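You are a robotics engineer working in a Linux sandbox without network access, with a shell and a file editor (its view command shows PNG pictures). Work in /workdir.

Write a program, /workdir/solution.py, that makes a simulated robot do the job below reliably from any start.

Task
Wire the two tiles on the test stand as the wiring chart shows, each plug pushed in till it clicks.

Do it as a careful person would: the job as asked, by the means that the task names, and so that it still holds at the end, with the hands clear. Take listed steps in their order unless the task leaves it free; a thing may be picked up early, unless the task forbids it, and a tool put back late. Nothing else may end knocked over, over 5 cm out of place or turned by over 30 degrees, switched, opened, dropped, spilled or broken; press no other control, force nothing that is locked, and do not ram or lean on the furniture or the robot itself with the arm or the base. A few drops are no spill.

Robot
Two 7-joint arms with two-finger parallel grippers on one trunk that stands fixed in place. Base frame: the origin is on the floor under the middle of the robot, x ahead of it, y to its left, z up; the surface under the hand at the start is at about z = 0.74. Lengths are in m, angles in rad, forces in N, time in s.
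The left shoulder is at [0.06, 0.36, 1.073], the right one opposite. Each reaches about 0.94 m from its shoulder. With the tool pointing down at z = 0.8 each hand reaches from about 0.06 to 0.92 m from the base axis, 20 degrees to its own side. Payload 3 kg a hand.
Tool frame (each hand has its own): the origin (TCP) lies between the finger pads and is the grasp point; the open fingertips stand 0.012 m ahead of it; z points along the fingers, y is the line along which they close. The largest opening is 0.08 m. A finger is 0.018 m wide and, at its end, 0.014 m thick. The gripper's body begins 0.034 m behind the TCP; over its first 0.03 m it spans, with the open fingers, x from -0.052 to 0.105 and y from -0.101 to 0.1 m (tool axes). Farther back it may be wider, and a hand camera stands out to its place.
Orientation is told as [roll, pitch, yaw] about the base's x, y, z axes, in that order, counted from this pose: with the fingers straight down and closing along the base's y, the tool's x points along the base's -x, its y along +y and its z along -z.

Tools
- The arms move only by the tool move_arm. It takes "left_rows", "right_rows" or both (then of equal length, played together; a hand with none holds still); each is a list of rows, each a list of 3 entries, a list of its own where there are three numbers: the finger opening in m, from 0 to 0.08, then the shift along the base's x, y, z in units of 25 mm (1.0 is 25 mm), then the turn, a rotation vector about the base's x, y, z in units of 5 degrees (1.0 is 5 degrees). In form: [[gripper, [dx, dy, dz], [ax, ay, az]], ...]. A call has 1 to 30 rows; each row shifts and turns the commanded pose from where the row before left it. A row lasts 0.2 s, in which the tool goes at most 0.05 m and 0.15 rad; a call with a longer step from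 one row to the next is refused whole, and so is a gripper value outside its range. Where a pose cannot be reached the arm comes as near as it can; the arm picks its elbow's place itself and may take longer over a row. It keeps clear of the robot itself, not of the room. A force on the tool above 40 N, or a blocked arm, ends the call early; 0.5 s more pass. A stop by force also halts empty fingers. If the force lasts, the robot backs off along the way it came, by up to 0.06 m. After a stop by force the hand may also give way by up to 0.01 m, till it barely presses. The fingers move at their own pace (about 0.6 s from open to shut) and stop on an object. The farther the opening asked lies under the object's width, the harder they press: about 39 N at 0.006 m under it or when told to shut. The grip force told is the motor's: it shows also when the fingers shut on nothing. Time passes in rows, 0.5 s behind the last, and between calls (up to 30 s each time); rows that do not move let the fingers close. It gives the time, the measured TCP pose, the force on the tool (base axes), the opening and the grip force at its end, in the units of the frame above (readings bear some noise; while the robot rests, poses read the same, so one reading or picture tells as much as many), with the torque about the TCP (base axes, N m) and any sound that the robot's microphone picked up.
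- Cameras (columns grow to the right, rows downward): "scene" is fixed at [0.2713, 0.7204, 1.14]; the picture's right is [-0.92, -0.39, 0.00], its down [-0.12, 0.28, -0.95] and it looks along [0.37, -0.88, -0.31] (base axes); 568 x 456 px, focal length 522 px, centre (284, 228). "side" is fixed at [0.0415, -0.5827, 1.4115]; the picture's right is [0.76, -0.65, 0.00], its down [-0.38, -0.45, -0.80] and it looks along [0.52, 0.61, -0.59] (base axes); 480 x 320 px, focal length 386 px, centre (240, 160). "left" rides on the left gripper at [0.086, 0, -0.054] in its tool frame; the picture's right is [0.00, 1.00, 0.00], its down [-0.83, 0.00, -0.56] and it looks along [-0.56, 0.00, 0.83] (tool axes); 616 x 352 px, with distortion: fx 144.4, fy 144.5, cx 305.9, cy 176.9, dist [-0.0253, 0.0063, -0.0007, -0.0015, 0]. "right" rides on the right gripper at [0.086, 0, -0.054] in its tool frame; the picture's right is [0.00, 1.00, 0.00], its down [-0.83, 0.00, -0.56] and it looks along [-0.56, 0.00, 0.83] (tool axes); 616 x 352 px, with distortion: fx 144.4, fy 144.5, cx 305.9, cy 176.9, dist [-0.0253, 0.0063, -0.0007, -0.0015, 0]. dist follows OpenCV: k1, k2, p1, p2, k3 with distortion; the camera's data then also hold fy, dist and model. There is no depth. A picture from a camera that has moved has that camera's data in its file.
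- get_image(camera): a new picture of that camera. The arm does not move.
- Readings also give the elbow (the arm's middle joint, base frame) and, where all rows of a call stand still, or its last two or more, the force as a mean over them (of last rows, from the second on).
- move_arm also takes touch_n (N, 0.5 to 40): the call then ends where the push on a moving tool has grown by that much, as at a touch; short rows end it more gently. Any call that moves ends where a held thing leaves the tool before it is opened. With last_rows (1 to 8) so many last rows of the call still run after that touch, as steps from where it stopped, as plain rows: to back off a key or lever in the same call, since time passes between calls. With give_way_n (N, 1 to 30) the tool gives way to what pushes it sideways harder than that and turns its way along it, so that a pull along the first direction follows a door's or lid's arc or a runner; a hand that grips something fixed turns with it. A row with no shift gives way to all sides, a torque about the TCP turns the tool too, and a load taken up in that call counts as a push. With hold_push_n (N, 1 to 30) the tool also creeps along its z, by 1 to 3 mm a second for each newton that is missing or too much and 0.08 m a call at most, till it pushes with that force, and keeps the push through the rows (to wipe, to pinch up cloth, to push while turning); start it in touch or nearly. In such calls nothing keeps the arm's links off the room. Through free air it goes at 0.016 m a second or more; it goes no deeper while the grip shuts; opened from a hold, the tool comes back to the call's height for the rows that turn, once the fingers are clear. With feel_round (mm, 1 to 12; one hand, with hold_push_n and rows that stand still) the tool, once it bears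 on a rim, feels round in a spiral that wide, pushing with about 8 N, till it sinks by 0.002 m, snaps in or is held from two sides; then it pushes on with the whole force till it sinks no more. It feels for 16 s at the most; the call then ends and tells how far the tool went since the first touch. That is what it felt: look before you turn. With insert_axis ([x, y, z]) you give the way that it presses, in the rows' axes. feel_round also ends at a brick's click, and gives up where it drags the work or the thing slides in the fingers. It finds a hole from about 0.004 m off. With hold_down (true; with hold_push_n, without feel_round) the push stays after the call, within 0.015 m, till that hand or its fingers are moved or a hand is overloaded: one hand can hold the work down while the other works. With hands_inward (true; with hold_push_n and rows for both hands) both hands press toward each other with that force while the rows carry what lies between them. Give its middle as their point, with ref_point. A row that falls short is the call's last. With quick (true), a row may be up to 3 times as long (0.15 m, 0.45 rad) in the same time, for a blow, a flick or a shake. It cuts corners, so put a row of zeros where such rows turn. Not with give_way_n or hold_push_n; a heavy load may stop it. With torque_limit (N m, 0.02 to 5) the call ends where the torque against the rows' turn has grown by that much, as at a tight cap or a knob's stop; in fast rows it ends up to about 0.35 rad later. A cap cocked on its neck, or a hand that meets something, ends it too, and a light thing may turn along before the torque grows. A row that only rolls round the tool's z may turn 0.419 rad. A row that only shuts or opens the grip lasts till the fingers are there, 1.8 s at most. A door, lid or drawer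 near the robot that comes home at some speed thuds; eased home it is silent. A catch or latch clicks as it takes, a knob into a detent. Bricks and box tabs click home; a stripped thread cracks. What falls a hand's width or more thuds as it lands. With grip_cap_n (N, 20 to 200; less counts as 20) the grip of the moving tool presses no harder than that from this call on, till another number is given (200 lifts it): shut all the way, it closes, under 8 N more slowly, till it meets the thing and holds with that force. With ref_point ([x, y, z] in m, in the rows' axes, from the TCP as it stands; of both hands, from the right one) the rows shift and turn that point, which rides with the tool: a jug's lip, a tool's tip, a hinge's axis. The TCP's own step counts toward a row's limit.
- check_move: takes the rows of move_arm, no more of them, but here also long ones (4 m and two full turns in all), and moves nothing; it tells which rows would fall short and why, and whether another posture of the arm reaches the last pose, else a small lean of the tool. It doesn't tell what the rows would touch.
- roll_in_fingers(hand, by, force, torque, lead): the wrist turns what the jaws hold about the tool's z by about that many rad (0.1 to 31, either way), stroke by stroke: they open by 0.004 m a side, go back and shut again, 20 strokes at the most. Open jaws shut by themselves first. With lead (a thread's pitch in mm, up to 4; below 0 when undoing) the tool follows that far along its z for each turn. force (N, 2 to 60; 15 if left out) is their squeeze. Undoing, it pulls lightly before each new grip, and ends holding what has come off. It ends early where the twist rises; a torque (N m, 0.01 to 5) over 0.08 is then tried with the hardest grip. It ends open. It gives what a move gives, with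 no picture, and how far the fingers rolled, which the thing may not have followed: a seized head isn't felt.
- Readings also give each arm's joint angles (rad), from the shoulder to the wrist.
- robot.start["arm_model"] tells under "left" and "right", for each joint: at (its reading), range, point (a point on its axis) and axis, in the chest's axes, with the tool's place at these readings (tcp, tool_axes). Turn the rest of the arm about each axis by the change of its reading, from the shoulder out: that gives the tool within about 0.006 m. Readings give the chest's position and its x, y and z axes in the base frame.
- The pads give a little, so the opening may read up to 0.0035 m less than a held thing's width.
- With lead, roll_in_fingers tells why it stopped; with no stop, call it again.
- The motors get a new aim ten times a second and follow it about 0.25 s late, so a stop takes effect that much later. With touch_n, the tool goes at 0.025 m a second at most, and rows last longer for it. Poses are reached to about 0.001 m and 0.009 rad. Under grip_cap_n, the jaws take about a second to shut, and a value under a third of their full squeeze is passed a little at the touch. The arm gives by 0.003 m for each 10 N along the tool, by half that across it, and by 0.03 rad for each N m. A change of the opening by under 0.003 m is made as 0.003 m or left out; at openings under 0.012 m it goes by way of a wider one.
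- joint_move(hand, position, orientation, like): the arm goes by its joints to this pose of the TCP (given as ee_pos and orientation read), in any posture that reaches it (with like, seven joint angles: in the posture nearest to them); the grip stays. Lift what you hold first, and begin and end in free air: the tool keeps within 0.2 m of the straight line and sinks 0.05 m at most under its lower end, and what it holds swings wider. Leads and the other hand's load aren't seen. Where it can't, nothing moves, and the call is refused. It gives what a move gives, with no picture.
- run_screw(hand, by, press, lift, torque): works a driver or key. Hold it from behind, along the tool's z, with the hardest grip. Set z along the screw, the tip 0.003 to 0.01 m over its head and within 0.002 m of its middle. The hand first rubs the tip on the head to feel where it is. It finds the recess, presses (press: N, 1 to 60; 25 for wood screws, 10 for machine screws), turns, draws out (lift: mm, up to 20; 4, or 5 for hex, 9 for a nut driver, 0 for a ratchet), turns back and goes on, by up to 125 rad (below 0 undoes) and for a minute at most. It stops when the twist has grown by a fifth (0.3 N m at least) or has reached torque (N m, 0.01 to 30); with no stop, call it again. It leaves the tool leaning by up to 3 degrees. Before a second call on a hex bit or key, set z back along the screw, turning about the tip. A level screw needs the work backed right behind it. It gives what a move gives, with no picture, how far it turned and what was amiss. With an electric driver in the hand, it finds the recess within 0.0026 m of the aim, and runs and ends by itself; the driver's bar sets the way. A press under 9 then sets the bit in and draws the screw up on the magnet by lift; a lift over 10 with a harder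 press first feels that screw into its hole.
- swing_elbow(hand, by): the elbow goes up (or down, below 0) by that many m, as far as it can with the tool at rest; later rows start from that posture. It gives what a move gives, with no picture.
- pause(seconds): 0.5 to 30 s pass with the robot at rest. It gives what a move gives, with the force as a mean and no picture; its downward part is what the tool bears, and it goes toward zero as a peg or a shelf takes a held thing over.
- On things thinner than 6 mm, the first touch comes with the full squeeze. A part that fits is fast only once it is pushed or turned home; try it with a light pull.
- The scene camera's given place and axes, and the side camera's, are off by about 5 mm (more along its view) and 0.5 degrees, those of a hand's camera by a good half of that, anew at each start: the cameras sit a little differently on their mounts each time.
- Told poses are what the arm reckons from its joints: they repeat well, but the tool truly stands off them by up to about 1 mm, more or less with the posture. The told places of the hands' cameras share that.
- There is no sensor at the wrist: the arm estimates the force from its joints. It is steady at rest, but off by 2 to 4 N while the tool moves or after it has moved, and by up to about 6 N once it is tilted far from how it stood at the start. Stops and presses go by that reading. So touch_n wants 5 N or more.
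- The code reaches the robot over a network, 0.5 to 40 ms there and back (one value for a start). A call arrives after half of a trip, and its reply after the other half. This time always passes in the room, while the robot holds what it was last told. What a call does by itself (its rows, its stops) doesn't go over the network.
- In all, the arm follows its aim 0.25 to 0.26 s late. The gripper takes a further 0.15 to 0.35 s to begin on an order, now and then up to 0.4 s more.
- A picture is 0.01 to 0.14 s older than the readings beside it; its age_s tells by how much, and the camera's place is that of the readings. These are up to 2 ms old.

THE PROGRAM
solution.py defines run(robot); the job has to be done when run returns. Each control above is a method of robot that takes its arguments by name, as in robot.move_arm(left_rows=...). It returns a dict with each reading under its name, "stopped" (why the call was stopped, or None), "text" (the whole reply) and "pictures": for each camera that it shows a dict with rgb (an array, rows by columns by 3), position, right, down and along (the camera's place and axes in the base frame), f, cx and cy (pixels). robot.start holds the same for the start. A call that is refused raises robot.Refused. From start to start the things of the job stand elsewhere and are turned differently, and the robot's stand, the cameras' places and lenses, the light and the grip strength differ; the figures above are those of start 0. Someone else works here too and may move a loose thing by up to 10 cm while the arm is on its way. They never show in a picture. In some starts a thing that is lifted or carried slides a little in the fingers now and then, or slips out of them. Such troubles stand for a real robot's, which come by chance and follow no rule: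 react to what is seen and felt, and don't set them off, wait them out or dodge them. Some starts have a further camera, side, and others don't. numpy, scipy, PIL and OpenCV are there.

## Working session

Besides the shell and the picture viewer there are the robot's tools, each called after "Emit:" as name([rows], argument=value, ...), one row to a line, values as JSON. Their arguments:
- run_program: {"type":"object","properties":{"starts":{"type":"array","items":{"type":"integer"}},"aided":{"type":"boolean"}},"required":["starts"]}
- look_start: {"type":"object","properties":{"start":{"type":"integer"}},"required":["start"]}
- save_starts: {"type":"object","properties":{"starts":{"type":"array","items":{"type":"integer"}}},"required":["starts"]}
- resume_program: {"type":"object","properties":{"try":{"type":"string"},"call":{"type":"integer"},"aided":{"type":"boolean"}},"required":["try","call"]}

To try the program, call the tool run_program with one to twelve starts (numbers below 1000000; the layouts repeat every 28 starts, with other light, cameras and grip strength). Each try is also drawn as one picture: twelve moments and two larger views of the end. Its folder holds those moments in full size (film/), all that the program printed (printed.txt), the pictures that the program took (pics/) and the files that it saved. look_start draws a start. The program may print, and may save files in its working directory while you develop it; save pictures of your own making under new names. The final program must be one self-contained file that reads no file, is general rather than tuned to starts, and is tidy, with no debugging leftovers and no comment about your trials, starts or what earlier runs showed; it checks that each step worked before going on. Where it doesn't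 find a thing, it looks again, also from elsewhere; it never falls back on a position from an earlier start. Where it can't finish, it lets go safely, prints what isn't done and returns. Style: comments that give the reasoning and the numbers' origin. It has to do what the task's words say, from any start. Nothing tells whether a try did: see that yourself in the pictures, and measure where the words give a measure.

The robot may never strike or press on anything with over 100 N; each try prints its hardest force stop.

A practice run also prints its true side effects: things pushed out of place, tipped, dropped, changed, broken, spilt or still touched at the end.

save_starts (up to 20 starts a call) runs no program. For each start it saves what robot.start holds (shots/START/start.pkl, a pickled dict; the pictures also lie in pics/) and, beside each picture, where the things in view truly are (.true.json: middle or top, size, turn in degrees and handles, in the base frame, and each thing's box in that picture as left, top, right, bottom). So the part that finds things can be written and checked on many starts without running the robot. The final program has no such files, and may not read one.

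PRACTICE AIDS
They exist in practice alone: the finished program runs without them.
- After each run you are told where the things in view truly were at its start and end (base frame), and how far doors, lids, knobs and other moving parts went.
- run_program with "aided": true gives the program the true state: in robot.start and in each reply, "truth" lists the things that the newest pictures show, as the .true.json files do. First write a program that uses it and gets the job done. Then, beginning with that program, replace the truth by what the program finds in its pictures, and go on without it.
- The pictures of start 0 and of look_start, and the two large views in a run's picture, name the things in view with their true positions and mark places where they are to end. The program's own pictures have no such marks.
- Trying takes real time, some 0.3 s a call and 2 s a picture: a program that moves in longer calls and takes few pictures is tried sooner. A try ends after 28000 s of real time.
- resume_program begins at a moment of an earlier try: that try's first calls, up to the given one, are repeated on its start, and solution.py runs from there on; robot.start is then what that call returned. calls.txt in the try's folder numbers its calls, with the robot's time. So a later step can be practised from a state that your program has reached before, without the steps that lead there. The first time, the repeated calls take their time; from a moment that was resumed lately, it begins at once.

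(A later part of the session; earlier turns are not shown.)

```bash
        top = holder.stand.point(u, -0.013, STAND_BOX[1][2] + 0.016), leaning(heading, rad(30))
        try:
            holder.travel(shifted(top, UP * 0.1 - along(heading) * 0.04), top)
            holder.opening = 0
            holder.reach(shifted(top, UP * 0.005))
            holder.play([STILL])
            wanted = holder.read("force")[2] + HOLD_DOWN            # counted from the reading in free air
            for _ in range(6):
                missing = wanted - holder.read("force")[2]
                if missing < 4:
                    break
                holder.nudge(-UP * min(0.005, 0.93 * missing * GIVE))
            if wanted - holder.read("force")[2] > HOLD_DOWN / 2:
                self.stand_known = False
                raise Setback("the stand is not under the holding hand")
            yield
        finally:
            holder.move(at_height(holder.pose, FREE_AIR + 0.04))

    def push_home(self, hand, front, at_rim, inside):
        """Push in from 5 mm before the socket in small steps until the click, or else draw back. Tells if it clicked.

        The two limits are for a nose that bears on the rim, within the first 3 mm, and for one that is inside.
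        """
        inward = hand.stand.inward
        hand.reach(shifted(front, UP * 0.015 - inward * 0.004), front, touch_n=TUG)
        hand.move(front)            # takes up what is left of the way, and gives a force reading at rest
        rest, hand.clicked = hand.read("force"), False
        for step in [0.005] * 2 + [0.002] * 14:     # in all: the gap, the nose's 12 mm and the arm's give at 40 N
            stopped = hand.nudge(inward * step)
            force, depth = (rest - hand.read("force")) @ inward, (hand.pose[0] - front[0]) @ inward - 0.005
            if hand.clicked or stopped or force > (at_rim if depth < 0.003 else inside):
                break
        if not stopped:             # ease off, or the hand would spring forward when the fingers open
            hand.nudge(-inward * max(0, force - 4) * 1.2 * GIVE)
        if not hand.clicked:
            hand.move(shifted(front, -inward * 0.004))
        return hand.clicked

    # ---- The whole job

    def attempt(self, what, step, *arguments):
        """Run a step. After a setback, say what it was and bring the hands up, empty."""
        try:
            step(*arguments)
        except (Setback, self.robot.Refused) as setback:
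            print(f"{what}: {setback}")
            for hand in self.hands:
                if hand.pose[0][2] < FREE_AIR - 0.01:
                    hand.let_go()

    def wire(self, colour, link):
        # With two leads of a colour half in, their loose ends could be mixed up.
        begun = [other for other_colour, other in self.unwired() if other_colour == colour and self.seated & set(other)]
        if begun and link not in begun:
            return
        for step in range(16):      # two steps would do; making room for others must not use up all of the rest
            if set(link) <= self.seated:
                return
            self.attempt(" - ".join(link), self.advance, colour, link, step < 7)

    def work(self):
        for _ in range(2):          # the second round is for what failed, or was found open at the last look
            for colour, link in self.unwired():
                self.wire(colour, link)
            for u in (-0.1, 0.1):
                self.attempt("last look", self.overview, u)
            if not self.unwired():
                break
        for hand in self.hands:
            self.attempt("parking", hand.park)
        missing = [" - ".join(link) for _, link in self.unwired()]
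        print("Not wired: " + "; ".join(missing) if missing else "All four leads clicked home.")


def run(robot):
    Job(robot).work()
E
cat > mk.sh <<'E'
cd /workdir && cat fin/a_base.py fin/b_vision.py fin/c_hand.py fin/d_plan.py fin/e_job.py > final.py && python3 -c "import final" && awk 'length>120{print FILENAME": "FNR": "length}' final.py
E
sh mk.sh; wc final.py
cat > replay.py <<'E'
import sys,pickle,numpy as np,importlib,time
import final
np.set_printoptions(precision=3,suppress=True,linewidth=200)
class Refused(Exception): pass
class End(BaseException): pass
def flat(x):
    if isinstance(x,dict): return [v for k in sorted(x) for v in flat(x[k])]
    if isinstance(x,(list,tuple)): return [v for y in x for v in flat(y)]
    return [] if isinstance(x,str) else [float(x)]
for run in sys.argv[1:]:
    L=[(n,k,x) for n,k,x in pickle.load(open(run+'/log.pkl','rb')) if n!='tag']
    T=[n=='tag' and k==('pic','front') for n,k,x in pickle.load(open(run+'/log.pkl','rb'))]
    A=pickle.load(open(run+'/log.pkl','rb')); skip=set()
    for i,t in enumerate(T):
        if t: skip|={i+1,i+2}
    L=[a for i,a in enumerate(A) if a[0]!='tag' and i not in skip]
    class R:
        start=L[0][2]; Refused=Refused; i=0; worst=0; nd=0
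        def __getattr__(s,n):
            def f(**k):
                R.i+=1; m,kk,x=L[R.i]
                if m!=n or set(k)!=set(kk) or len(flat(k))!=len(flat(kk)): print('DIVERGES',R.i,n,str(k)[:200],'|',m,str(kk)[:200]); raise End
                d=np.abs(np.array(flat(k)+[0])-(flat(kk)+[0])).max()
                if d>0.02:
                    R.nd+=1
                    if R.nd<4: print(' diff',R.i,n,round(d,3),str(k)[:100])
                R.worst=max(R.worst,d); return x
            return f
    t=time.time()
    try: final.run(R())
    except End: pass
    print(run,R.i,len(L)-1,'worst',R.worst,R.nd,'%.0fs'%(time.time()-t))
E
export OMP_NUM_THREADS=1; (python3 replay.py runs/019_start{13,16,21} > /tmp/r1 2>&1 &  python3 replay.py runs/019_start{3,49,8} > /tmp/r2 2>&1; wait); cat /tmp/r1 /tmp/r2
```

```text
final.py: 950: 121
final.py: 1164: 121
 1442 10211 79828 final.py
 diff 129 joint_move 0.217 {'hand': 'right', 'position': [0.6303426636476764, -0.23690700772992562, 0.9299999999999999], 'like'
 diff 130 move_arm 0.399 {'right_rows': [[np.float64(0.0281), [-0.005146727046474453, 0.007859845401487764, -1.00400000000000
 diff 136 move_arm 0.798 {'right_rows': [[np.float64(0.0281), [0.040436694896617276, 0.014236829329694611, -0.990642913088724
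DIVERGES 150 move_arm {'right_rows': [[0, [0.20864191073453053, 0.003868966774464022, -0.7724918941726289], [0.018527655863167486, -0.35686736365318433, 0.018641178320611317]], [0, [0.20864191073453053, 0.00386896677446402 | move_arm {'right_rows': [[0, [0.4393245385921585, 0.01056028726054592, -1.46060887497252], [-0.06322460774197615, 0.07995435641149294, 0.03913449768914028]], [0, [0.15870413690376672, 0.02032232589127103, -0.6
DIVERGES 151 move_arm {'left_rows': [[0, [0.0, 0.0, 1.2360000000000015], [0.0, 0.0, 0.0]], [0, [0.0, 0.0, 1.235999999999997], [0.0, 0.0, 0.0]], [0, [0.0, 0.0, 1.2360000000000015], [0.0, 0.0, 0.0]]]} | move_arm {'right_rows': [[0, [-0.0019713245040753336, -0.017117386848183314, -0.008608874972524383], [-0.0264351870783393, -0.042646948372935894, -0.07783342814030972]]]}
DIVERGES 152 move_arm {'right_rows': [[0, [0.013634219394629277, 0.007211983357089391, -0.011999999999998678], [0.045522859170101126, -0.7823570296151773, 0.031170980216304007]]], 'touch_n': 18} | move_arm {'right_rows': [[0, [0.04959504278242655, 0.006350726841022206, 0.0], [0.0, 0.0, 0.0]], [0, [0.04959504278242655, 0.006350726841022206, 0.0], [0.0, 0.0, 0.0]], [0, [0.04959504278242655, 0.006350726841
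runs/019_start13 152 368 worst 0.7982330256930932 5 14s
All four leads clicked home.
runs/019_start16 422 422 worst 0.003359717864468134 0 43s
All four leads clicked home.
runs/019_start21 387 387 worst 0.0029479924045648642 0 31s
 diff 84 joint_move 0.168 {'hand': 'left', 'position': [0.6929742851650328, 0.13716276467991362, 0.9299999999999999], 'like': 
 diff 85 move_arm 0.397 {'left_rows': [[np.float64(0.0281), [-0.0025142966993474403, -0.012744706401727202, -1.0060000000000
 diff 91 move_arm 0.796 {'left_rows': [[np.float64(0.0281), [0.02848060912094663, -0.006027710379514772, -0.9953557116430067
DIVERGES 93 move_arm {'left_rows': [[0, [0.0, 0.0, 1.4013333333333344], [0.0, 0.0, 0.0]], [0, [0.0, 0.0, 1.40133333333333], [0.0, 0.0, 0.0]], [0, [0.0, 0.0, 1.4013333333333344], [0.0, 0.0, 0.0]], [0, [0.0, 0.0, 0.0], [0.0 | move_arm {'left_rows': [[0, [0.0, 0.0, 1.4013333333333344], [0.0, 0.0, 0.0]], [0, [0.0, 0.0, 1.40133333333333], [0.0, 0.0, 0.0]], [0, [0.0, 0.0, 1.4013333333333344], [0.0, 0.0, 0.0]], [0, [0.0, 0.0, 0.0], [0.0
runs/019_start3 93 445 worst 0.795603408698081 3 12s
DIVERGES 216 move_arm {'left_rows': [[0, [-0.0, -0.0, -0.051894], [0.0, 0.0, 0.0]], [0, [-0.0, -0.0, -0.051894], [0.0, 0.0, 0.0]]]} | move_arm {'left_rows': [[0, [-0.0, -0.0, -0.034719999999999994], [0.0, 0.0, 0.0]], [0, [-0.0, -0.0, -0.034719999999999994], [0.0, 0.0, 0.0]], [0, [-0.0, -0.0, -0.034719999999999994], [0.0, 0.0, 0.0]]]}
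DIVERGES 217 move_arm {'left_rows': [[0, [0.0, 0.0, 1.2360000000000015], [0.0, 0.0, 0.0]], [0, [0.0, 0.0, 1.235999999999997], [0.0, 0.0, 0.0]], [0, [0.0, 0.0, 1.2360000000000015], [0.0, 0.0, 0.0]]]} | move_arm {'right_rows': [[0, [0.43047336419478555, -0.0981779866382626, -1.487574599295236], [-0.04372309750295988, -0.054000984984406517, -0.04642418639444286]], [0, [0.15976480853880481, -0.00867213656252752
DIVERGES 218 move_arm {'right_rows': [[0, [0.015818395720126333, -0.021095553751582785, 0.0039999999999995595], [-0.04093186224839207, -0.0005018933354717622, -0.0818828796037972]]], 'touch_n': 18} | move_arm {'right_rows': [[0, [-0.005761827266410613, 0.005149876799209752, -0.0035745992952351813], [-0.023602227841607246, -0.05497830192150506, 0.06715788021438933]]]}
runs/019_start49 218 391 worst 0.00017600000000000948 0 26s
All four leads clicked home.
runs/019_start8 405 405 worst 0.0035978271635915132 0 42s
```

```bash
cd /workdir; ls; wc -l fin/*.py final.py; cat mk.sh; cat fin/a_base.py
```

```text
aided1.py
base.py
build.sh
cal1.py
calls.py
chk.py
cr.py
ev.py
ev2.py
ev3.py
ev4.py
ev5.py
ev6.py
ev7.py
ev8.py
ev9.py
fin
final.py
first.py
geo.py
hs.py
jump.py
kin.py
lay.py
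mk.sh
mkset.py
mont.py
old
ov.py
pf.py
pic.py
pics
replay.py
runs
shots
sm.py
solution.py
src
st1.py
st2.py
start0
sum.py
t1.py
t2.py
t3.py
t4.py
t5.py
t6.py
t_col.py
t_kin.py
t_kin2.py
t_wb.py
tags.py
tp.py
tr.py
tt.py
v
   141 fin/a_base.py
   442 fin/b_vision.py
   186 fin/c_hand.py
   176 fin/d_plan.py
   497 fin/e_job.py
  1442 final.py
  2884 total
cd /workdir && cat fin/a_base.py fin/b_vision.py fin/c_hand.py fin/d_plan.py fin/e_job.py > final.py && python3 -c "import final" && awk 'length>120{print FILENAME": "FNR": "length}' final.py
"""Wire the two tiles on the test stand as the wiring chart shows.

Each of the eight plugs goes through the same steps:
  1. A hand camera looks down on the bench. The loose plugs are found, and paired by following their cords.
  2. A plug that the fingers cannot get at, or that the next cord would bury, is first moved to a free place.
  3. One hand takes the plug by its body, brings it before the socket and looks at how it sits in the fingers.
  4. The other hand holds the light stand down while the first pushes the plug in, until the click is heard.
A step that does not work raises Setback. The hands then let go, and the job goes on from a new look at the bench.

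Units are m, rad and N. A pose is (place, axes) in the base frame, with the axes as the columns of a matrix.
Places near the stand are given as u (to the right along its face), d (out from the face), h (above the sockets).
"""
from collections import namedtuple
from contextlib import contextmanager, suppress
from itertools import combinations, product

import cv2
import numpy as np
from numpy import radians as rad
from scipy.ndimage import map_coordinates
from scipy.optimize import least_squares
from scipy.spatial.transform import Rotation

# ----------------------------------------------------------------------------------------------------------------------
# The things of the job. Their sizes are measured in the hand cameras' pictures; their places are found each time.
# ----------------------------------------------------------------------------------------------------------------------

TABLE = 0.74                     # the bench top, from the robot's description
SOCKET_HEIGHT = 0.062            # the row of sockets above the bench
STAND_BOX = ((-0.25, -0.085, -SOCKET_HEIGHT), (0.25, 0.0, 0.06))        # two opposite corners, as u, d, h
SOCKETS = {"tile A IN": -0.222, "tile A 5V": -0.160, "tile A OUT": -0.098,          # u of each socket
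           "driver 5V A": -0.044, "driver DATA": 0.0, "driver 5V B": 0.044,
           "tile B IN": 0.098, "tile B 5V": 0.160, "tile B OUT": 0.222}

# What the chart shows: yellow leads carry data, red ones 5 V, and tile B OUT stays free. Yellow comes first, because
# the red leads join nearer sockets, so that their slack stands out before the yellow sockets between them.
CHART = [("yellow", ("tile A IN", "driver DATA")), ("yellow", ("tile A OUT", "tile B IN")),
         ("red", ("tile A 5V", "driver 5V A")), ("red", ("driver 5V B", "tile B 5V"))]
COLOURS = ("yellow", "red")
OTHER_COLOUR = {"yellow": "red", "red": "yellow"}
SOCKET_COLOUR = {name: "red" if "5V" in name else "yellow" for name in SOCKETS}

CORD = 0.305                                 # a cord's length between the strain reliefs
TAIL = 0.024                                 # from the middle of a plug's body back to where the cord comes out
TIP = {"yellow": 0.026, "red": 0.024}        # from the middle of the body forward to the tip of the metal nose
WIDTH = {"yellow": 0.0151, "red": 0.0125}    # the opening that the gripper reads when it holds the body
LYING = 0.007                                # the axis of a lying plug above the bench: half of the body's height

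# ----------------------------------------------------------------------------------------------------------------------
# Geometry
# ----------------------------------------------------------------------------------------------------------------------

UP = np.array([0.0, 0.0, 1.0])
DOWN = np.diag([-1.0, 1.0, -1.0])            # the tool's axes at orientation [0, 0, 0]


def along(heading):
    return np.array([np.cos(heading), np.sin(heading), 0.0])


def wrap(angle):
    return (angle + np.pi) % (2 * np.pi) - np.pi


def lack(value, wanted):
    """By how much a value falls short of the wanted one, or 0."""
    return np.maximum(0, wanted - value)


def turn(vector):
    return cv2.Rodrigues(np.asarray(vector, float))[0]


def turn_between(a, b):
    return Rotation.from_matrix(b @ a.T).as_rotvec()


def leaning(heading, tilt):
    """The tool's axes with the fingers tilted from straight down toward the heading, and the camera behind them."""
    return turn(UP * heading) @ turn([0, -tilt, 0]) @ DOWN


def at_height(pose, z):
    return np.r_[pose[0][:2], z], pose[1]


def shifted(pose, shift):
    return pose[0] + shift, pose[1]


def between(a, b, step, angle):
    """The poses on the straight way from a (left out) to b, no farther apart than the step and the angle."""
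    shift, spin = b[0] - a[0], turn_between(a[1], b[1])
    n = int(max(1, np.ceil(np.linalg.norm(shift) / step), np.ceil(np.linalg.norm(spin) / angle)))
    return [(a[0] + shift * k / n, turn(spin * k / n) @ a[1]) for k in range(1, n + 1)]


def box_points(*spans):
    """Points that fill a box, at most 12 mm apart: less than a plug's width, so that no plug slips between them."""
    axes = [np.linspace(a, b, int(np.ceil((b - a) / 0.012)) + 1) for a, b in spans]
    return np.stack(np.meshgrid(*axes), -1).reshape(-1, 3)


def lattice(origin, a, b, span_a, span_b, step):
    """A raster of points on a plane, with its columns along a and its rows along b."""
    columns, rows = np.meshgrid(np.arange(*span_a, step), np.arange(*span_b, step))
    return origin + columns[..., None] * a + rows[..., None] * b


class Stand:
    """The stand's frame. The origin is the mouth of the DATA socket, and the heading is the way the plugs go in."""

    def __init__(self, origin, heading):
        self.origin, self.heading = np.array(origin, float), heading
        self.inward, self.right = along(heading), along(heading - np.pi / 2)
        self.axes = np.array([self.right, -self.inward, UP])

    def point(self, u, d=0.0, h=0.0):
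        return self.origin + np.array([u, d, h]) @ self.axes

    def lying(self, u, d=0.0):
        """The middle of a plug that lies on the bench there."""
        return self.point(u, d, LYING - SOCKET_HEIGHT)

    def local(self, points):
        return (points - self.origin) @ self.axes.T


class Plug:
    """A plug: the middle of its body, where its nose points (pitch > 0 is nose up), and its socket if it is in one."""

    def __init__(self, colour, centre, heading, pitch=0.0, socket=None):
        self.colour, self.centre, self.heading, self.pitch = colour, np.array(centre, float), wrap(heading), pitch
        self.axes = turn(UP * heading) @ turn([0, -pitch, 0])
        self.socket, self.likeness = socket, 0.0

    def coincides(self, other):
        """Two plugs cannot be nearer than a body's width, so these are two findings of one."""
        return np.linalg.norm(self.centre - other.centre) < 0.013
```

```bash
cd /workdir; cat fin/b_vision.py
```

```text
# ----------------------------------------------------------------------------------------------------------------------
# Pictures. Only the hand cameras are used: they come near enough for the 2 mm that a socket forgives.
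# ----------------------------------------------------------------------------------------------------------------------

def ramp(x, zero, one):
    return np.clip((x - zero) / (one - zero), 0, 1)


def distance_to(mask):
    return cv2.distanceTransform((~mask).astype(np.uint8), cv2.DIST_L2, 5)


def colour_cast(rgb):
    """A camera's tint: that of the picture's bright, nearly grey pixels (walls, chart, gripper), narrowed in steps."""
    logs = np.log(rgb.reshape(-1, 3).astype(np.float32) + 4)
    tints, bright, cast = logs - logs.mean(1, keepdims=True), logs.mean(1), np.zeros(3, np.float32)
    tints = tints[(bright > np.median(bright)) & (logs.max(1) < np.log(254))]
    for width in (0.2, 0.12, 0.08):
        grey = tints[np.abs(tints - cast).max(1) < width]
        if len(grey):
            cast = np.median(grey, 0)
    return np.exp(cast)


class Camera:
    """A hand camera in its tool's frame. Its error (a shift and a turn) is what the mount is off the told place."""

    def __init__(self, picture, tool):
        axes = Rotation.from_matrix([picture["right"], picture["down"], picture["along"]]).as_matrix()
        self.place, self.axes = (np.array(picture["position"]) - tool[0]) @ tool[1], axes @ tool[1]
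        self.error = np.zeros(6)
        self.focal = np.array([picture["f"], picture.get("fy", picture["f"])])
        self.middle = np.array([picture["cx"], picture["cy"]])
        self.dist = np.array(picture.get("dist", np.zeros(5)), float)
        self.cast = colour_cast(picture["rgb"])


class View:
    """A picture with the tool's pose, and maps of how red and how yellow each pixel is, from 0 to 1."""

    def __init__(self, rgb, camera, tool):
        self.camera, self.tool = camera, tool
        self.rgb = rgb / camera.cast
        # Ratios of the channels do not change with the light; the 4 keeps the grain of dark pixels out of them.
        # The ramps run from just above the green mat and the grey things to just below the leads' own colours.
        r, g, b = np.log(self.rgb + 4).transpose(2, 0, 1)
        self.maps = {"red": ramp(r - g - 0.6 * np.maximum(g - b - 0.2, 0), 0.05, 0.35),
                     "yellow": ramp(np.minimum(r, g) - b, 0.3, 0.75) * ramp(r - g, 0.65, 0.45),
                     "warmth": self.rgb[..., 0] - self.rgb[..., 2]}

    def silhouette(self, colour, pale):
        """The map of a colour with edges that stay in place however blurred the picture is."""
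        hue, warmth = self.maps[colour], self.maps["warmth"]
        if pale:        # a plug in the fingers is shaded and glossy, and there is only the dark stand behind it
            r, g, b = np.log(self.rgb + 12).transpose(2, 0, 1)
            hue = {"red": ramp(r - g - 0.6 * np.maximum(g - b - 0.15, 0), 0.04, 0.16),
                   "yellow": ramp(np.minimum(r, g) - b, 0.17, 0.32) * ramp(r - g, 0.55, 0.35)}[colour]
        # Warmth mixes linearly in a blur, so the true edge lies where it has fallen to about half of that nearby.
        full = np.maximum(cv2.dilate(cv2.GaussianBlur(warmth, (0, 0), 0.7), np.ones((5, 5))), 10)
        return np.maximum(np.minimum(hue, ramp(warmth / full, 0.225, 0.725)), cv2.erode(hue, np.ones((5, 5))))

    @property
    def eye(self):
        return self.tool[0] + self.tool[1] @ (self.camera.place + self.camera.error[:3])

    @property
    def axes(self):
        """The picture's right, down and along, as rows."""
        return turn(self.camera.error[3:]) @ self.camera.axes @ self.tool[1].T

    def project(self, points):
        """Pixels by OpenCV's lens model. It folds back far outside the picture, so such points are marked as out."""
        seen = (points - self.eye) @ self.axes.T
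        flat = seen[..., :2] / np.maximum(seen[..., 2:], 1e-4)
        x, y = np.moveaxis(np.clip(flat, -3, 3), -1, 0)
        k1, k2, p1, p2, k3 = self.camera.dist
        r = x * x + y * y
        scale = 1 + r * (k1 + r * (k2 + r * k3))
        bent = np.stack([x * scale + 2 * p1 * x * y + p2 * (r + 2 * x * x),
                         y * scale + p1 * (r + 2 * y * y) + 2 * p2 * x * y], -1)
        return np.where(np.abs(flat) < 3, bent * self.camera.focal + self.camera.middle, -99)

    def rays(self, pixels):
        bent = (pixels - self.camera.middle) / self.camera.focal
        flat = cv2.undistortPoints(bent[:, None], np.eye(3), self.camera.dist)[:, 0]
        rays = np.c_[flat, np.ones(len(flat))] @ self.axes
        return rays / np.linalg.norm(rays, axis=1)[:, None]

    def sample(self, name, points):
        """A map's values at points in the room. Over a lattice, that is a picture without perspective."""
        return map_coordinates(self.maps[name], np.moveaxis(self.project(points), -1, 0)[::-1], order=1)

    def shows(self, points, border=8):
        pixels = self.project(points)
        return ((pixels > border) & (pixels < np.array(self.rgb.shape[1::-1]) - border)).all(-1)


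# ----------------------------------------------------------------------------------------------------------------------
# Finding the stand by its sockets
# ----------------------------------------------------------------------------------------------------------------------

def search_stand(view):
    """Slide the row of coloured sockets over all that the arms reach. Gives (score, stand); a socket adds up to 1."""
    step = 0.002
    points = lattice(UP * (TABLE + SOCKET_HEIGHT), along(0), along(np.pi / 2), (0.35, 1.1), (-0.65, 0.65), step)
    spots = {}
    for colour in COLOURS:      # spots of a socket's size stand out, large patches of the same colour do not
        image = view.sample(colour, points)
        fine, coarse = (cv2.GaussianBlur(image, (0, 0), size / step) for size in (0.006, 0.03))
        spots[colour] = np.tanh(2.5 * (fine - coarse))
    best = (0, None)
    for heading in rad(np.arange(-30, 31)):
        cells = along(heading - np.pi / 2)[1::-1] / step
        score = sum(np.roll(spots[SOCKET_COLOUR[name]], -np.round(u * cells).astype(int), (0, 1))
                    for name, u in SOCKETS.items())
        if score.max() > best[0]:
            best = (score.max(), Stand(points.reshape(-1, 3)[score.argmax()], heading))
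    return best


def socket_pattern(colour):
    """An empty socket from the front, 0.5 mm a pixel: 24 mm across, with a 6 mm round or a 13 by 9 mm square hole."""
    x, y = np.abs(np.meshgrid(*[(np.arange(64) - 31.5) * 0.5] * 2))
    if colour == "red":
        shape = (np.hypot(x, y) < 12) & (np.hypot(x, y) > 3)
    else:
        shape = (np.maximum(x, y) < 12) & ((x > 6.5) | (y > 4.5))
    return cv2.GaussianBlur(shape.astype(np.float32), (0, 0), 1.5)


def sight_sockets(view, stand, names):
    """(view, name, pixel) for each of these sockets that shows, empty and unhidden, near its expected place."""
    sightings, step = [], 0.0005
    slack = 28                  # 14 mm each way: well under half of the distance between two sockets
    span = (-(31.5 + slack) * step, (32 + slack) * step)
    for name in names:
        middle = stand.point(SOCKETS[name])
        if not view.shows(middle, 15):
            continue
        face = view.sample("warmth", lattice(middle, stand.right, UP, span, span, step))
        match = cv2.matchTemplate(face, socket_pattern(SOCKET_COLOUR[name]), cv2.TM_CCOEFF_NORMED)
        y, x = np.unravel_index(match.argmax(), match.shape)
        # A plug or a cord in front spoils the match. The peak of a good one is refined by a parabola.
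        if match[y, x] > 0.84 and 0 < x < 2 * slack and 0 < y < 2 * slack:
            dx, dy = (0.5 * (a - c) / (a - 2 * b + c - 1e-9)
                      for a, b, c in (match[y, x - 1:x + 2], match[y - 1:y + 2, x]))
            offset = step * ((x + dx - slack) * stand.right + (y + dy - slack) * UP)
            sightings.append((view, name, view.project(middle + offset)))
    return sightings


def fit_stand(stand, sightings, doubt, camera=None):
    """Fit the stand, which may be off by the doubt, to sightings. Gives it with the median miss in pixels.

    With a camera, that camera's error is fitted too, which takes views from several places and angles.
    """
    by_view = {}
    for view, name, pixel in sightings:
        by_view.setdefault(view, []).append([SOCKETS[name], *pixel])
    tables = [(view, np.array(rows)) for view, rows in by_view.items()]

    def moved(x):
        return Stand(stand.origin + x[:3], stand.heading + x[3])

    def misses(x):
        if camera:
            camera.error = x[4:]
        guess = moved(x)
        return np.vstack([view.project(guess.origin + rows[:, :1] * guess.right) - rows[:, 1:]
                          for view, rows in tables])

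    # The height is known from the bench, and the stand's ends lie 0.25 m from its middle. The robot's description
    # puts a hand camera about 3 mm and 0.3 degrees off. A sighting is taken to be good to 0.4 pixels.
    spread = np.r_[doubt, doubt, min(doubt, 0.003), doubt / 0.25, [0.003] * 3 + [0.006] * 3 if camera else []]
    x = least_squares(lambda x: np.r_[misses(x).ravel() / 0.4, x / spread], np.zeros(len(spread)),
                      x_scale=spread, loss="soft_l1").x
    return moved(x), np.median(np.linalg.norm(misses(x), axis=1))


# ----------------------------------------------------------------------------------------------------------------------
# Finding plugs, by laying the silhouette of a model over the picture
# ----------------------------------------------------------------------------------------------------------------------

def prism(length, width, height=None):
    """Half of each kind of edge of a box or, without a height, of an eight-sided rod."""
    if height:
        return np.diag([length, width, height]) / 2
    side = width * np.tan(np.pi / 8) / 2
    return np.array([[length / 2, 0, 0]] + [[0, side * np.cos(a), side * np.sin(a)] for a in np.arange(4) * np.pi / 4])


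# The coloured parts of a plug, each with its place along the axis: body, strain relief and the first bit of cord.
SOLIDS = {colour: [(0, body), (-0.019, prism(0.010, 0.007)), (-0.029, prism(0.010, 0.004))]
          for colour, body in (("yellow", prism(0.027, 0.0157, 0.0135)), ("red", prism(0.026, 0.0134)))}


def passing_distance(rays, offset, edges):
    """How far each ray passes outside a prism at this offset from the eye; below 0 where it goes through.

    A ray and an edge span a plane. The ray misses where such a plane has the whole prism on one side.
    """
    products = np.cross(edges[:, None], np.vstack([offset, edges])).reshape(-1, 3)
    triple = np.abs(rays @ products.T).reshape(len(rays), len(edges), -1)
    sine = np.sqrt(np.maximum((edges ** 2).sum(1) - (rays @ edges.T) ** 2, 1e-12))
    return ((2 * triple[..., 0] - triple.sum(-1)) / sine).max(1)


class Patch:
    """The pixels of one view round a plug. Those where a lead of the other colour may hide it do not count."""

    def __init__(self, view, plug, close, pale):
        around = plug.centre + box_points((-0.04, 0.028), (-0.018, 0.018), (-0.016, 0.016)) @ plug.axes.T
        window = np.zeros(view.rgb.shape[:2], np.uint8)
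        cv2.fillConvexPoly(window, cv2.convexHull(view.project(around).round().astype(np.int32)), 1)
        rows, columns = np.nonzero(window)
        self.eye, self.solids = view.eye, SOLIDS[plug.colour]
        self.pixel = (plug.centre - self.eye) @ view.axes[2] / view.camera.focal[0]
        image, weight = view.silhouette(plug.colour, pale), 1 - view.maps[OTHER_COLOUR[plug.colour]]
        if close:       # from nearby only the rigid body counts: whatever is thinner than 10 mm bends, and is left out
            radius = 0.005 / self.pixel
            thin = (image > 0.5) & (distance_to(distance_to(image <= 0.5) > radius) > radius + 2)
            weight, self.solids = weight * (distance_to(thin) > 3), self.solids[:1]
        self.rays = view.rays(np.c_[columns, rows].astype(float))
        self.seen, self.weight = image[rows, columns], weight[rows, columns]

    def outside(self, plug):
        """Each pixel's distance from the model's silhouette, in pixels."""
        return np.min([passing_distance(self.rays, plug.centre + plug.axes[:, 0] * at - self.eye, edges @ plug.axes.T)
                       for at, edges in self.solids], 0) / self.pixel

    def misses(self, outside, blur):
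        """Model less picture, with large differences damped, since a neighbour may reach into the patch."""
        miss = 0.5 - 0.5 * np.tanh(outside / blur) - self.seen
        return self.weight * miss / np.sqrt(1 + (miss / 0.7) ** 2)

    def likeness(self, plug):
        """How much of the picture the model explains for its area: about 1 for a plug, under 0.5 for mere cord.

        The 0.3 is about the squared, damped miss of a coloured pixel that nothing explains.
        """
        outside = self.outside(plug)
        explained = (self.misses(np.inf, 1) ** 2).sum() - (self.misses(outside, 0.8) ** 2).sum()
        return explained / (0.3 * max(np.sqrt(self.weight[outside < 0] * 0.9 + 0.1).sum(), 1))


def fit_plug(guess, views, spread, close=False, pale=False):
    """Fit a plug to views. The spread tells how far the guess may be off: along, across, up, in heading, in pitch."""
    if not all(view.shows(guess.centre) for view in views):
        return Plug(guess.colour, guess.centre, guess.heading)
    patches = [Patch(view, guess, close, pale) for view in views]
    level, scale = turn(UP * guess.heading), np.diag(spread)[np.array(spread) > 0]

    def moved(y):
        x = y @ scale
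        return Plug(guess.colour, guess.centre + level @ x[:3], guess.heading + x[3], guess.pitch + x[4])

    def misses(y, blur):
        return np.concatenate([patch.misses(patch.outside(moved(y)), blur) for patch in patches] + [0.5 * y])

    y = np.zeros(len(scale))
    for blur in (2.5, 0.8):     # a soft edge draws the model in from afar, a sharp one then settles it
        y = least_squares(misses, y, args=(blur,), ftol=1e-3, max_nfev=15).x
    found = moved(y)
    found.likeness = min(patch.likeness(found) for patch in patches)
    return found


def likeliest(plugs):
    return max(plugs, key=lambda plug: plug.likeness)


def hidden_from(eye, stand, points, seated):
    """Which points on the bench are seen through the stand, or through a seated plug that would pass for loose."""
    (u, d, h), (eye_u, eye_d, eye_h) = np.moveaxis(stand.local(points), -1, 0), stand.local(eye)
    u_at_face = u + (eye_u - u) * np.clip(d / (d - eye_d), 0, 1)
    hidden = (d < 0.002) & (np.minimum(np.abs(u), np.abs(u_at_face)) < STAND_BOX[1][0])
    high_u, high_d = (x + (e - x) * h / (h - eye_h) for x, e in ((u, eye_u), (d, eye_d)))   # at the sockets' height
    for socket in seated:
        hidden |= (np.abs(high_u - SOCKETS[socket]) < 0.02) & (high_d > -0.015) & (high_d < 0.042)
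    return hidden


def find_plugs(view, stand, colour, seated):
    """The loose plugs of a colour. One whose nose and tail are hard to tell is given both ways round."""
    step, right, out = 0.002, stand.right, -stand.inward
    points = lattice(stand.lying(stand.local(view.eye)[0]), right, out, (-0.36, 0.36), (-0.1, 0.36), step)
    hidden = hidden_from(view.eye, stand, points, seated)
    image = view.sample(colour, points) * ~hidden
    covered = view.sample(OTHER_COLOUR[colour], points) * (cv2.GaussianBlur(image, (0, 0), 3) > 0.2)

    # Candidates have colour on the body and on the tail, and none beside the body or before the nose.
    offsets = lattice(np.zeros(3), right, out, (-0.036, 0.037), (-0.036, 0.037), step)
    headings, scores = rad(np.arange(0, 360, 15)), []
    for heading in headings:
        a, b = offsets @ along(heading), np.abs(offsets @ along(heading + np.pi / 2))
        body, beside, before, tail = (zone / zone.sum() for zone in (
            (np.abs(a) < 0.012) & (b < 0.0055), (np.abs(a) < 0.012) & (b > 0.012) & (b < 0.018),
            (a > 0.02) & (a < 0.028) & (b < 0.005), (a < -0.017) & (a > -0.034) & (b < 0.003)))
        scores.append(cv2.filter2D(image, -1, body - 0.5 * beside - 0.3 * before + 0.3 * tail)
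                      + cv2.filter2D(covered, -1, 0.8 * body))

    best, plugs = np.max(scores, 0) * view.shows(points, 12) * ~hidden, []
    for _ in range(8):          # there are four plugs of a colour; the rest is room for false candidates
        cell = np.unravel_index(best.argmax(), best.shape)
        if best[cell] < 0.65:   # half of the full score
            break
        heading = headings[np.argmax([score[cell] for score in scores])]
        plugs += [fit_plug(Plug(colour, points[cell], heading + flip), [view], (0.006, 0.006, 0, 0.4, 0))
                  for flip in (0, np.pi)]
        a, b = np.moveaxis(np.abs((points - points[cell]) @ turn(UP * heading)), -1, 0)[:2]
        best[(a < 0.03) & (b < 0.013)] = 0

    def outdone(plug, other):
        same_way = abs(wrap(plug.heading - other.heading)) < np.pi / 2
        return plug.coincides(other) and other.likeness > plug.likeness + (0 if same_way else 0.2)

    return [plug for plug in plugs if plug.likeness > 0.55 and not any(outdone(plug, other) for other in plugs)]


# ----------------------------------------------------------------------------------------------------------------------
# Pairing the plugs. Leads of a colour look alike and may cross, so only the cord tells which two plugs are one lead.
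# ----------------------------------------------------------------------------------------------------------------------

STRIDE = 0.005          # the step in which cords are followed; a step over bare mat costs 2
UNSEEN = 60             # the cost at which a lead is no longer believed: that of half a cord over bare mat
CLEAR_MARGIN = 8        # a pairing is sure when each other pairing costs this much more: 20 mm of missing cord


class Cords:
    """The cords of one colour in a view, as they appear on the bench."""

    def __init__(self, view, colour):
        self.eye, self.step, self.height = view.eye, 0.0015, TABLE + 0.002      # a cord is about 3 mm thick
        self.corner = self.eye[:2] - (0.35, 0.6)
        points = lattice(np.r_[self.corner, self.height], along(0), along(np.pi / 2), (0, 0.8), (0, 1.2), self.step)
        own, other = (cv2.GaussianBlur(view.sample(c, points), (0, 0), 1.2) for c in (colour, OTHER_COLOUR[colour]))
        # Under the other colour and outside the picture a cord may run unseen, so a step there costs only 0.8.
        self.cost = 2 * np.minimum(np.clip(1 - own / 0.7, 0, 1), np.clip(1 - other, 0.4, 1))
        self.cost[~view.shows(points, 2)] = 0.8

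    def outlet(self, plug):
        """Where a plug's cord seems to set out on the bench, as x + iy, and in which direction."""
        relief = (plug.centre - plug.axes[:, 0] * back for back in (TAIL - 0.01, TAIL))
        a, b = (self.eye + (p - self.eye) * (self.eye[2] - self.height) / (self.eye[2] - p[2]) for p in relief)
        return complex(*b[:2]), np.angle(complex(*(b - a)[:2]))

    def follow(self, plug):
        """A beam search from a plug: for each stride, the 400 cheapest ways so far.

        A cord is stiff, so bends cost too. That takes the search straight through crossings.
        """
        place, heading = self.outlet(plug)
        places, headings, costs, stages = np.array([place]), np.array([heading]), np.zeros(1), []
        bends = rad(np.array([-34, -22, -14, -8, -4, 0, 4, 8, 14, 22, 34]))
        for _ in range(int(0.42 / STRIDE)):
            parents = np.repeat(np.arange(len(places)), len(bends))
            headings = (headings[:, None] + bends).ravel()
            places = places[parents] + STRIDE * np.exp(1j * headings)
            cells = np.array([places.imag - self.corner[1], places.real - self.corner[0]]) / self.step
            costs = (costs[:, None] + (bends / rad(15)) ** 2).ravel()
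            costs += map_coordinates(self.cost, cells, order=1, cval=2)
            # Of ways with nearly the same place and heading only the cheapest stays, which keeps the beam wide.
            order = np.argsort(costs)
            keys = np.array([cells[0] // 2, cells[1] // 2, headings % (2 * np.pi) // 0.15]).T @ [1e6, 1e2, 1]
            keep = order[np.sort(np.unique(keys[order], return_index=True)[1])[:400]]
            places, headings, costs = places[keep], headings[keep], costs[keep]
            stages.append((places, headings, costs, parents[keep]))
        return stages

    def join(self, stages, plug):
        """(cost, path) of the best of those ways that runs into this plug's tail after about a cord's length."""
        end, heading = self.outlet(plug)
        length, slack = (0.35, 0.03) if plug.socket else (CORD, 0.015)      # a cord that hangs nearer looks longer
        best = (np.inf, 0, 0)
        for k, (places, headings, costs, _) in enumerate(stages):
            total = costs + np.abs(places - end) / 0.002 + (wrap(headings - heading - np.pi) / 0.4) ** 2
            total += (((k + 1) * STRIDE - length) / slack) ** 2
            best = min(best, (total.min(), k, total.argmin()))
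        cost, k, i = best
        path = []
        for places, _, _, parents in stages[k::-1]:
            path.append([places[i].real, places[i].imag, self.height])
            i = parents[i]
        return cost, np.array(path[::-1])


class Lead:
    """Two plugs and the path of their cord. The first plug is loose, the second may be in a socket."""

    def __init__(self, ends, path, cost):
        self.ends, self.path, self.cost, self.margin = ends, path, cost, np.inf

    def apart_from(self, other):
        return not any(a.coincides(b) for a in self.ends for b in other.ends)

    def partner(self, plug):
        return self.ends[plug is self.ends[0]]

    def path_from(self, plug):
        return self.path if plug is self.ends[0] else self.path[::-1]


def find_leads(view, stand, colour, seated, strangers=()):
    """The leads of a colour that are still to be wired, each with its margin over the best pairing without it.

    Strangers are plugs as they lay before the last one went in. One that has not stirred since is hardly its partner.
    """
    links = [set(link) for link_colour, link in CHART if link_colour == colour and not set(link) <= seated]
    if not links:
        return []
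    cords, loose = Cords(view, colour), find_plugs(view, stand, colour, seated)
    fixed = [Plug(colour, stand.point(SOCKETS[socket], 0.016), stand.heading, socket=socket)
             for link in links for socket in link & seated]
    leads = []
    for plug in loose:
        stages = cords.follow(plug)
        unstirred = max((np.exp(-(np.linalg.norm(plug.centre - old.centre) / 0.007) ** 2
                                - (wrap(plug.heading - old.heading) / rad(6)) ** 2) for old in strangers), default=0)
        for end in loose + fixed:
            if not end.coincides(plug):
                cost, path = cords.join(stages, end)
                cost += 40 * sum(lack(p.likeness, 0.9) for p in (plug, end) if not p.socket)
                cost += 1.5 * CLEAR_MARGIN * unstirred * bool(end.socket)
                if cost < UNSEEN:
                    leads.append(Lead((plug, end), path, cost))

    # The leads are chosen together: no plug belongs to two, and there are only as many as the chart has left.
    choices = [[]] + [[lead] for lead in leads]
    if len(links) == 2:
        choices += [[a, b] for a, b in combinations(leads, 2) if a.apart_from(b)]
    choices = [c for c in choices if sum(not lead.ends[1].socket for lead in c) <= len(links) - len(fixed)]

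    def total(choice):
        return sum(lead.cost - UNSEEN for lead in choice)

    best = min(choices, key=total)
    for lead in best:
        rivals = [c for c in choices if not any(set(other.ends) == set(lead.ends) for other in c)]
        lead.margin = min(map(total, rivals)) - total(best)
    return best
```

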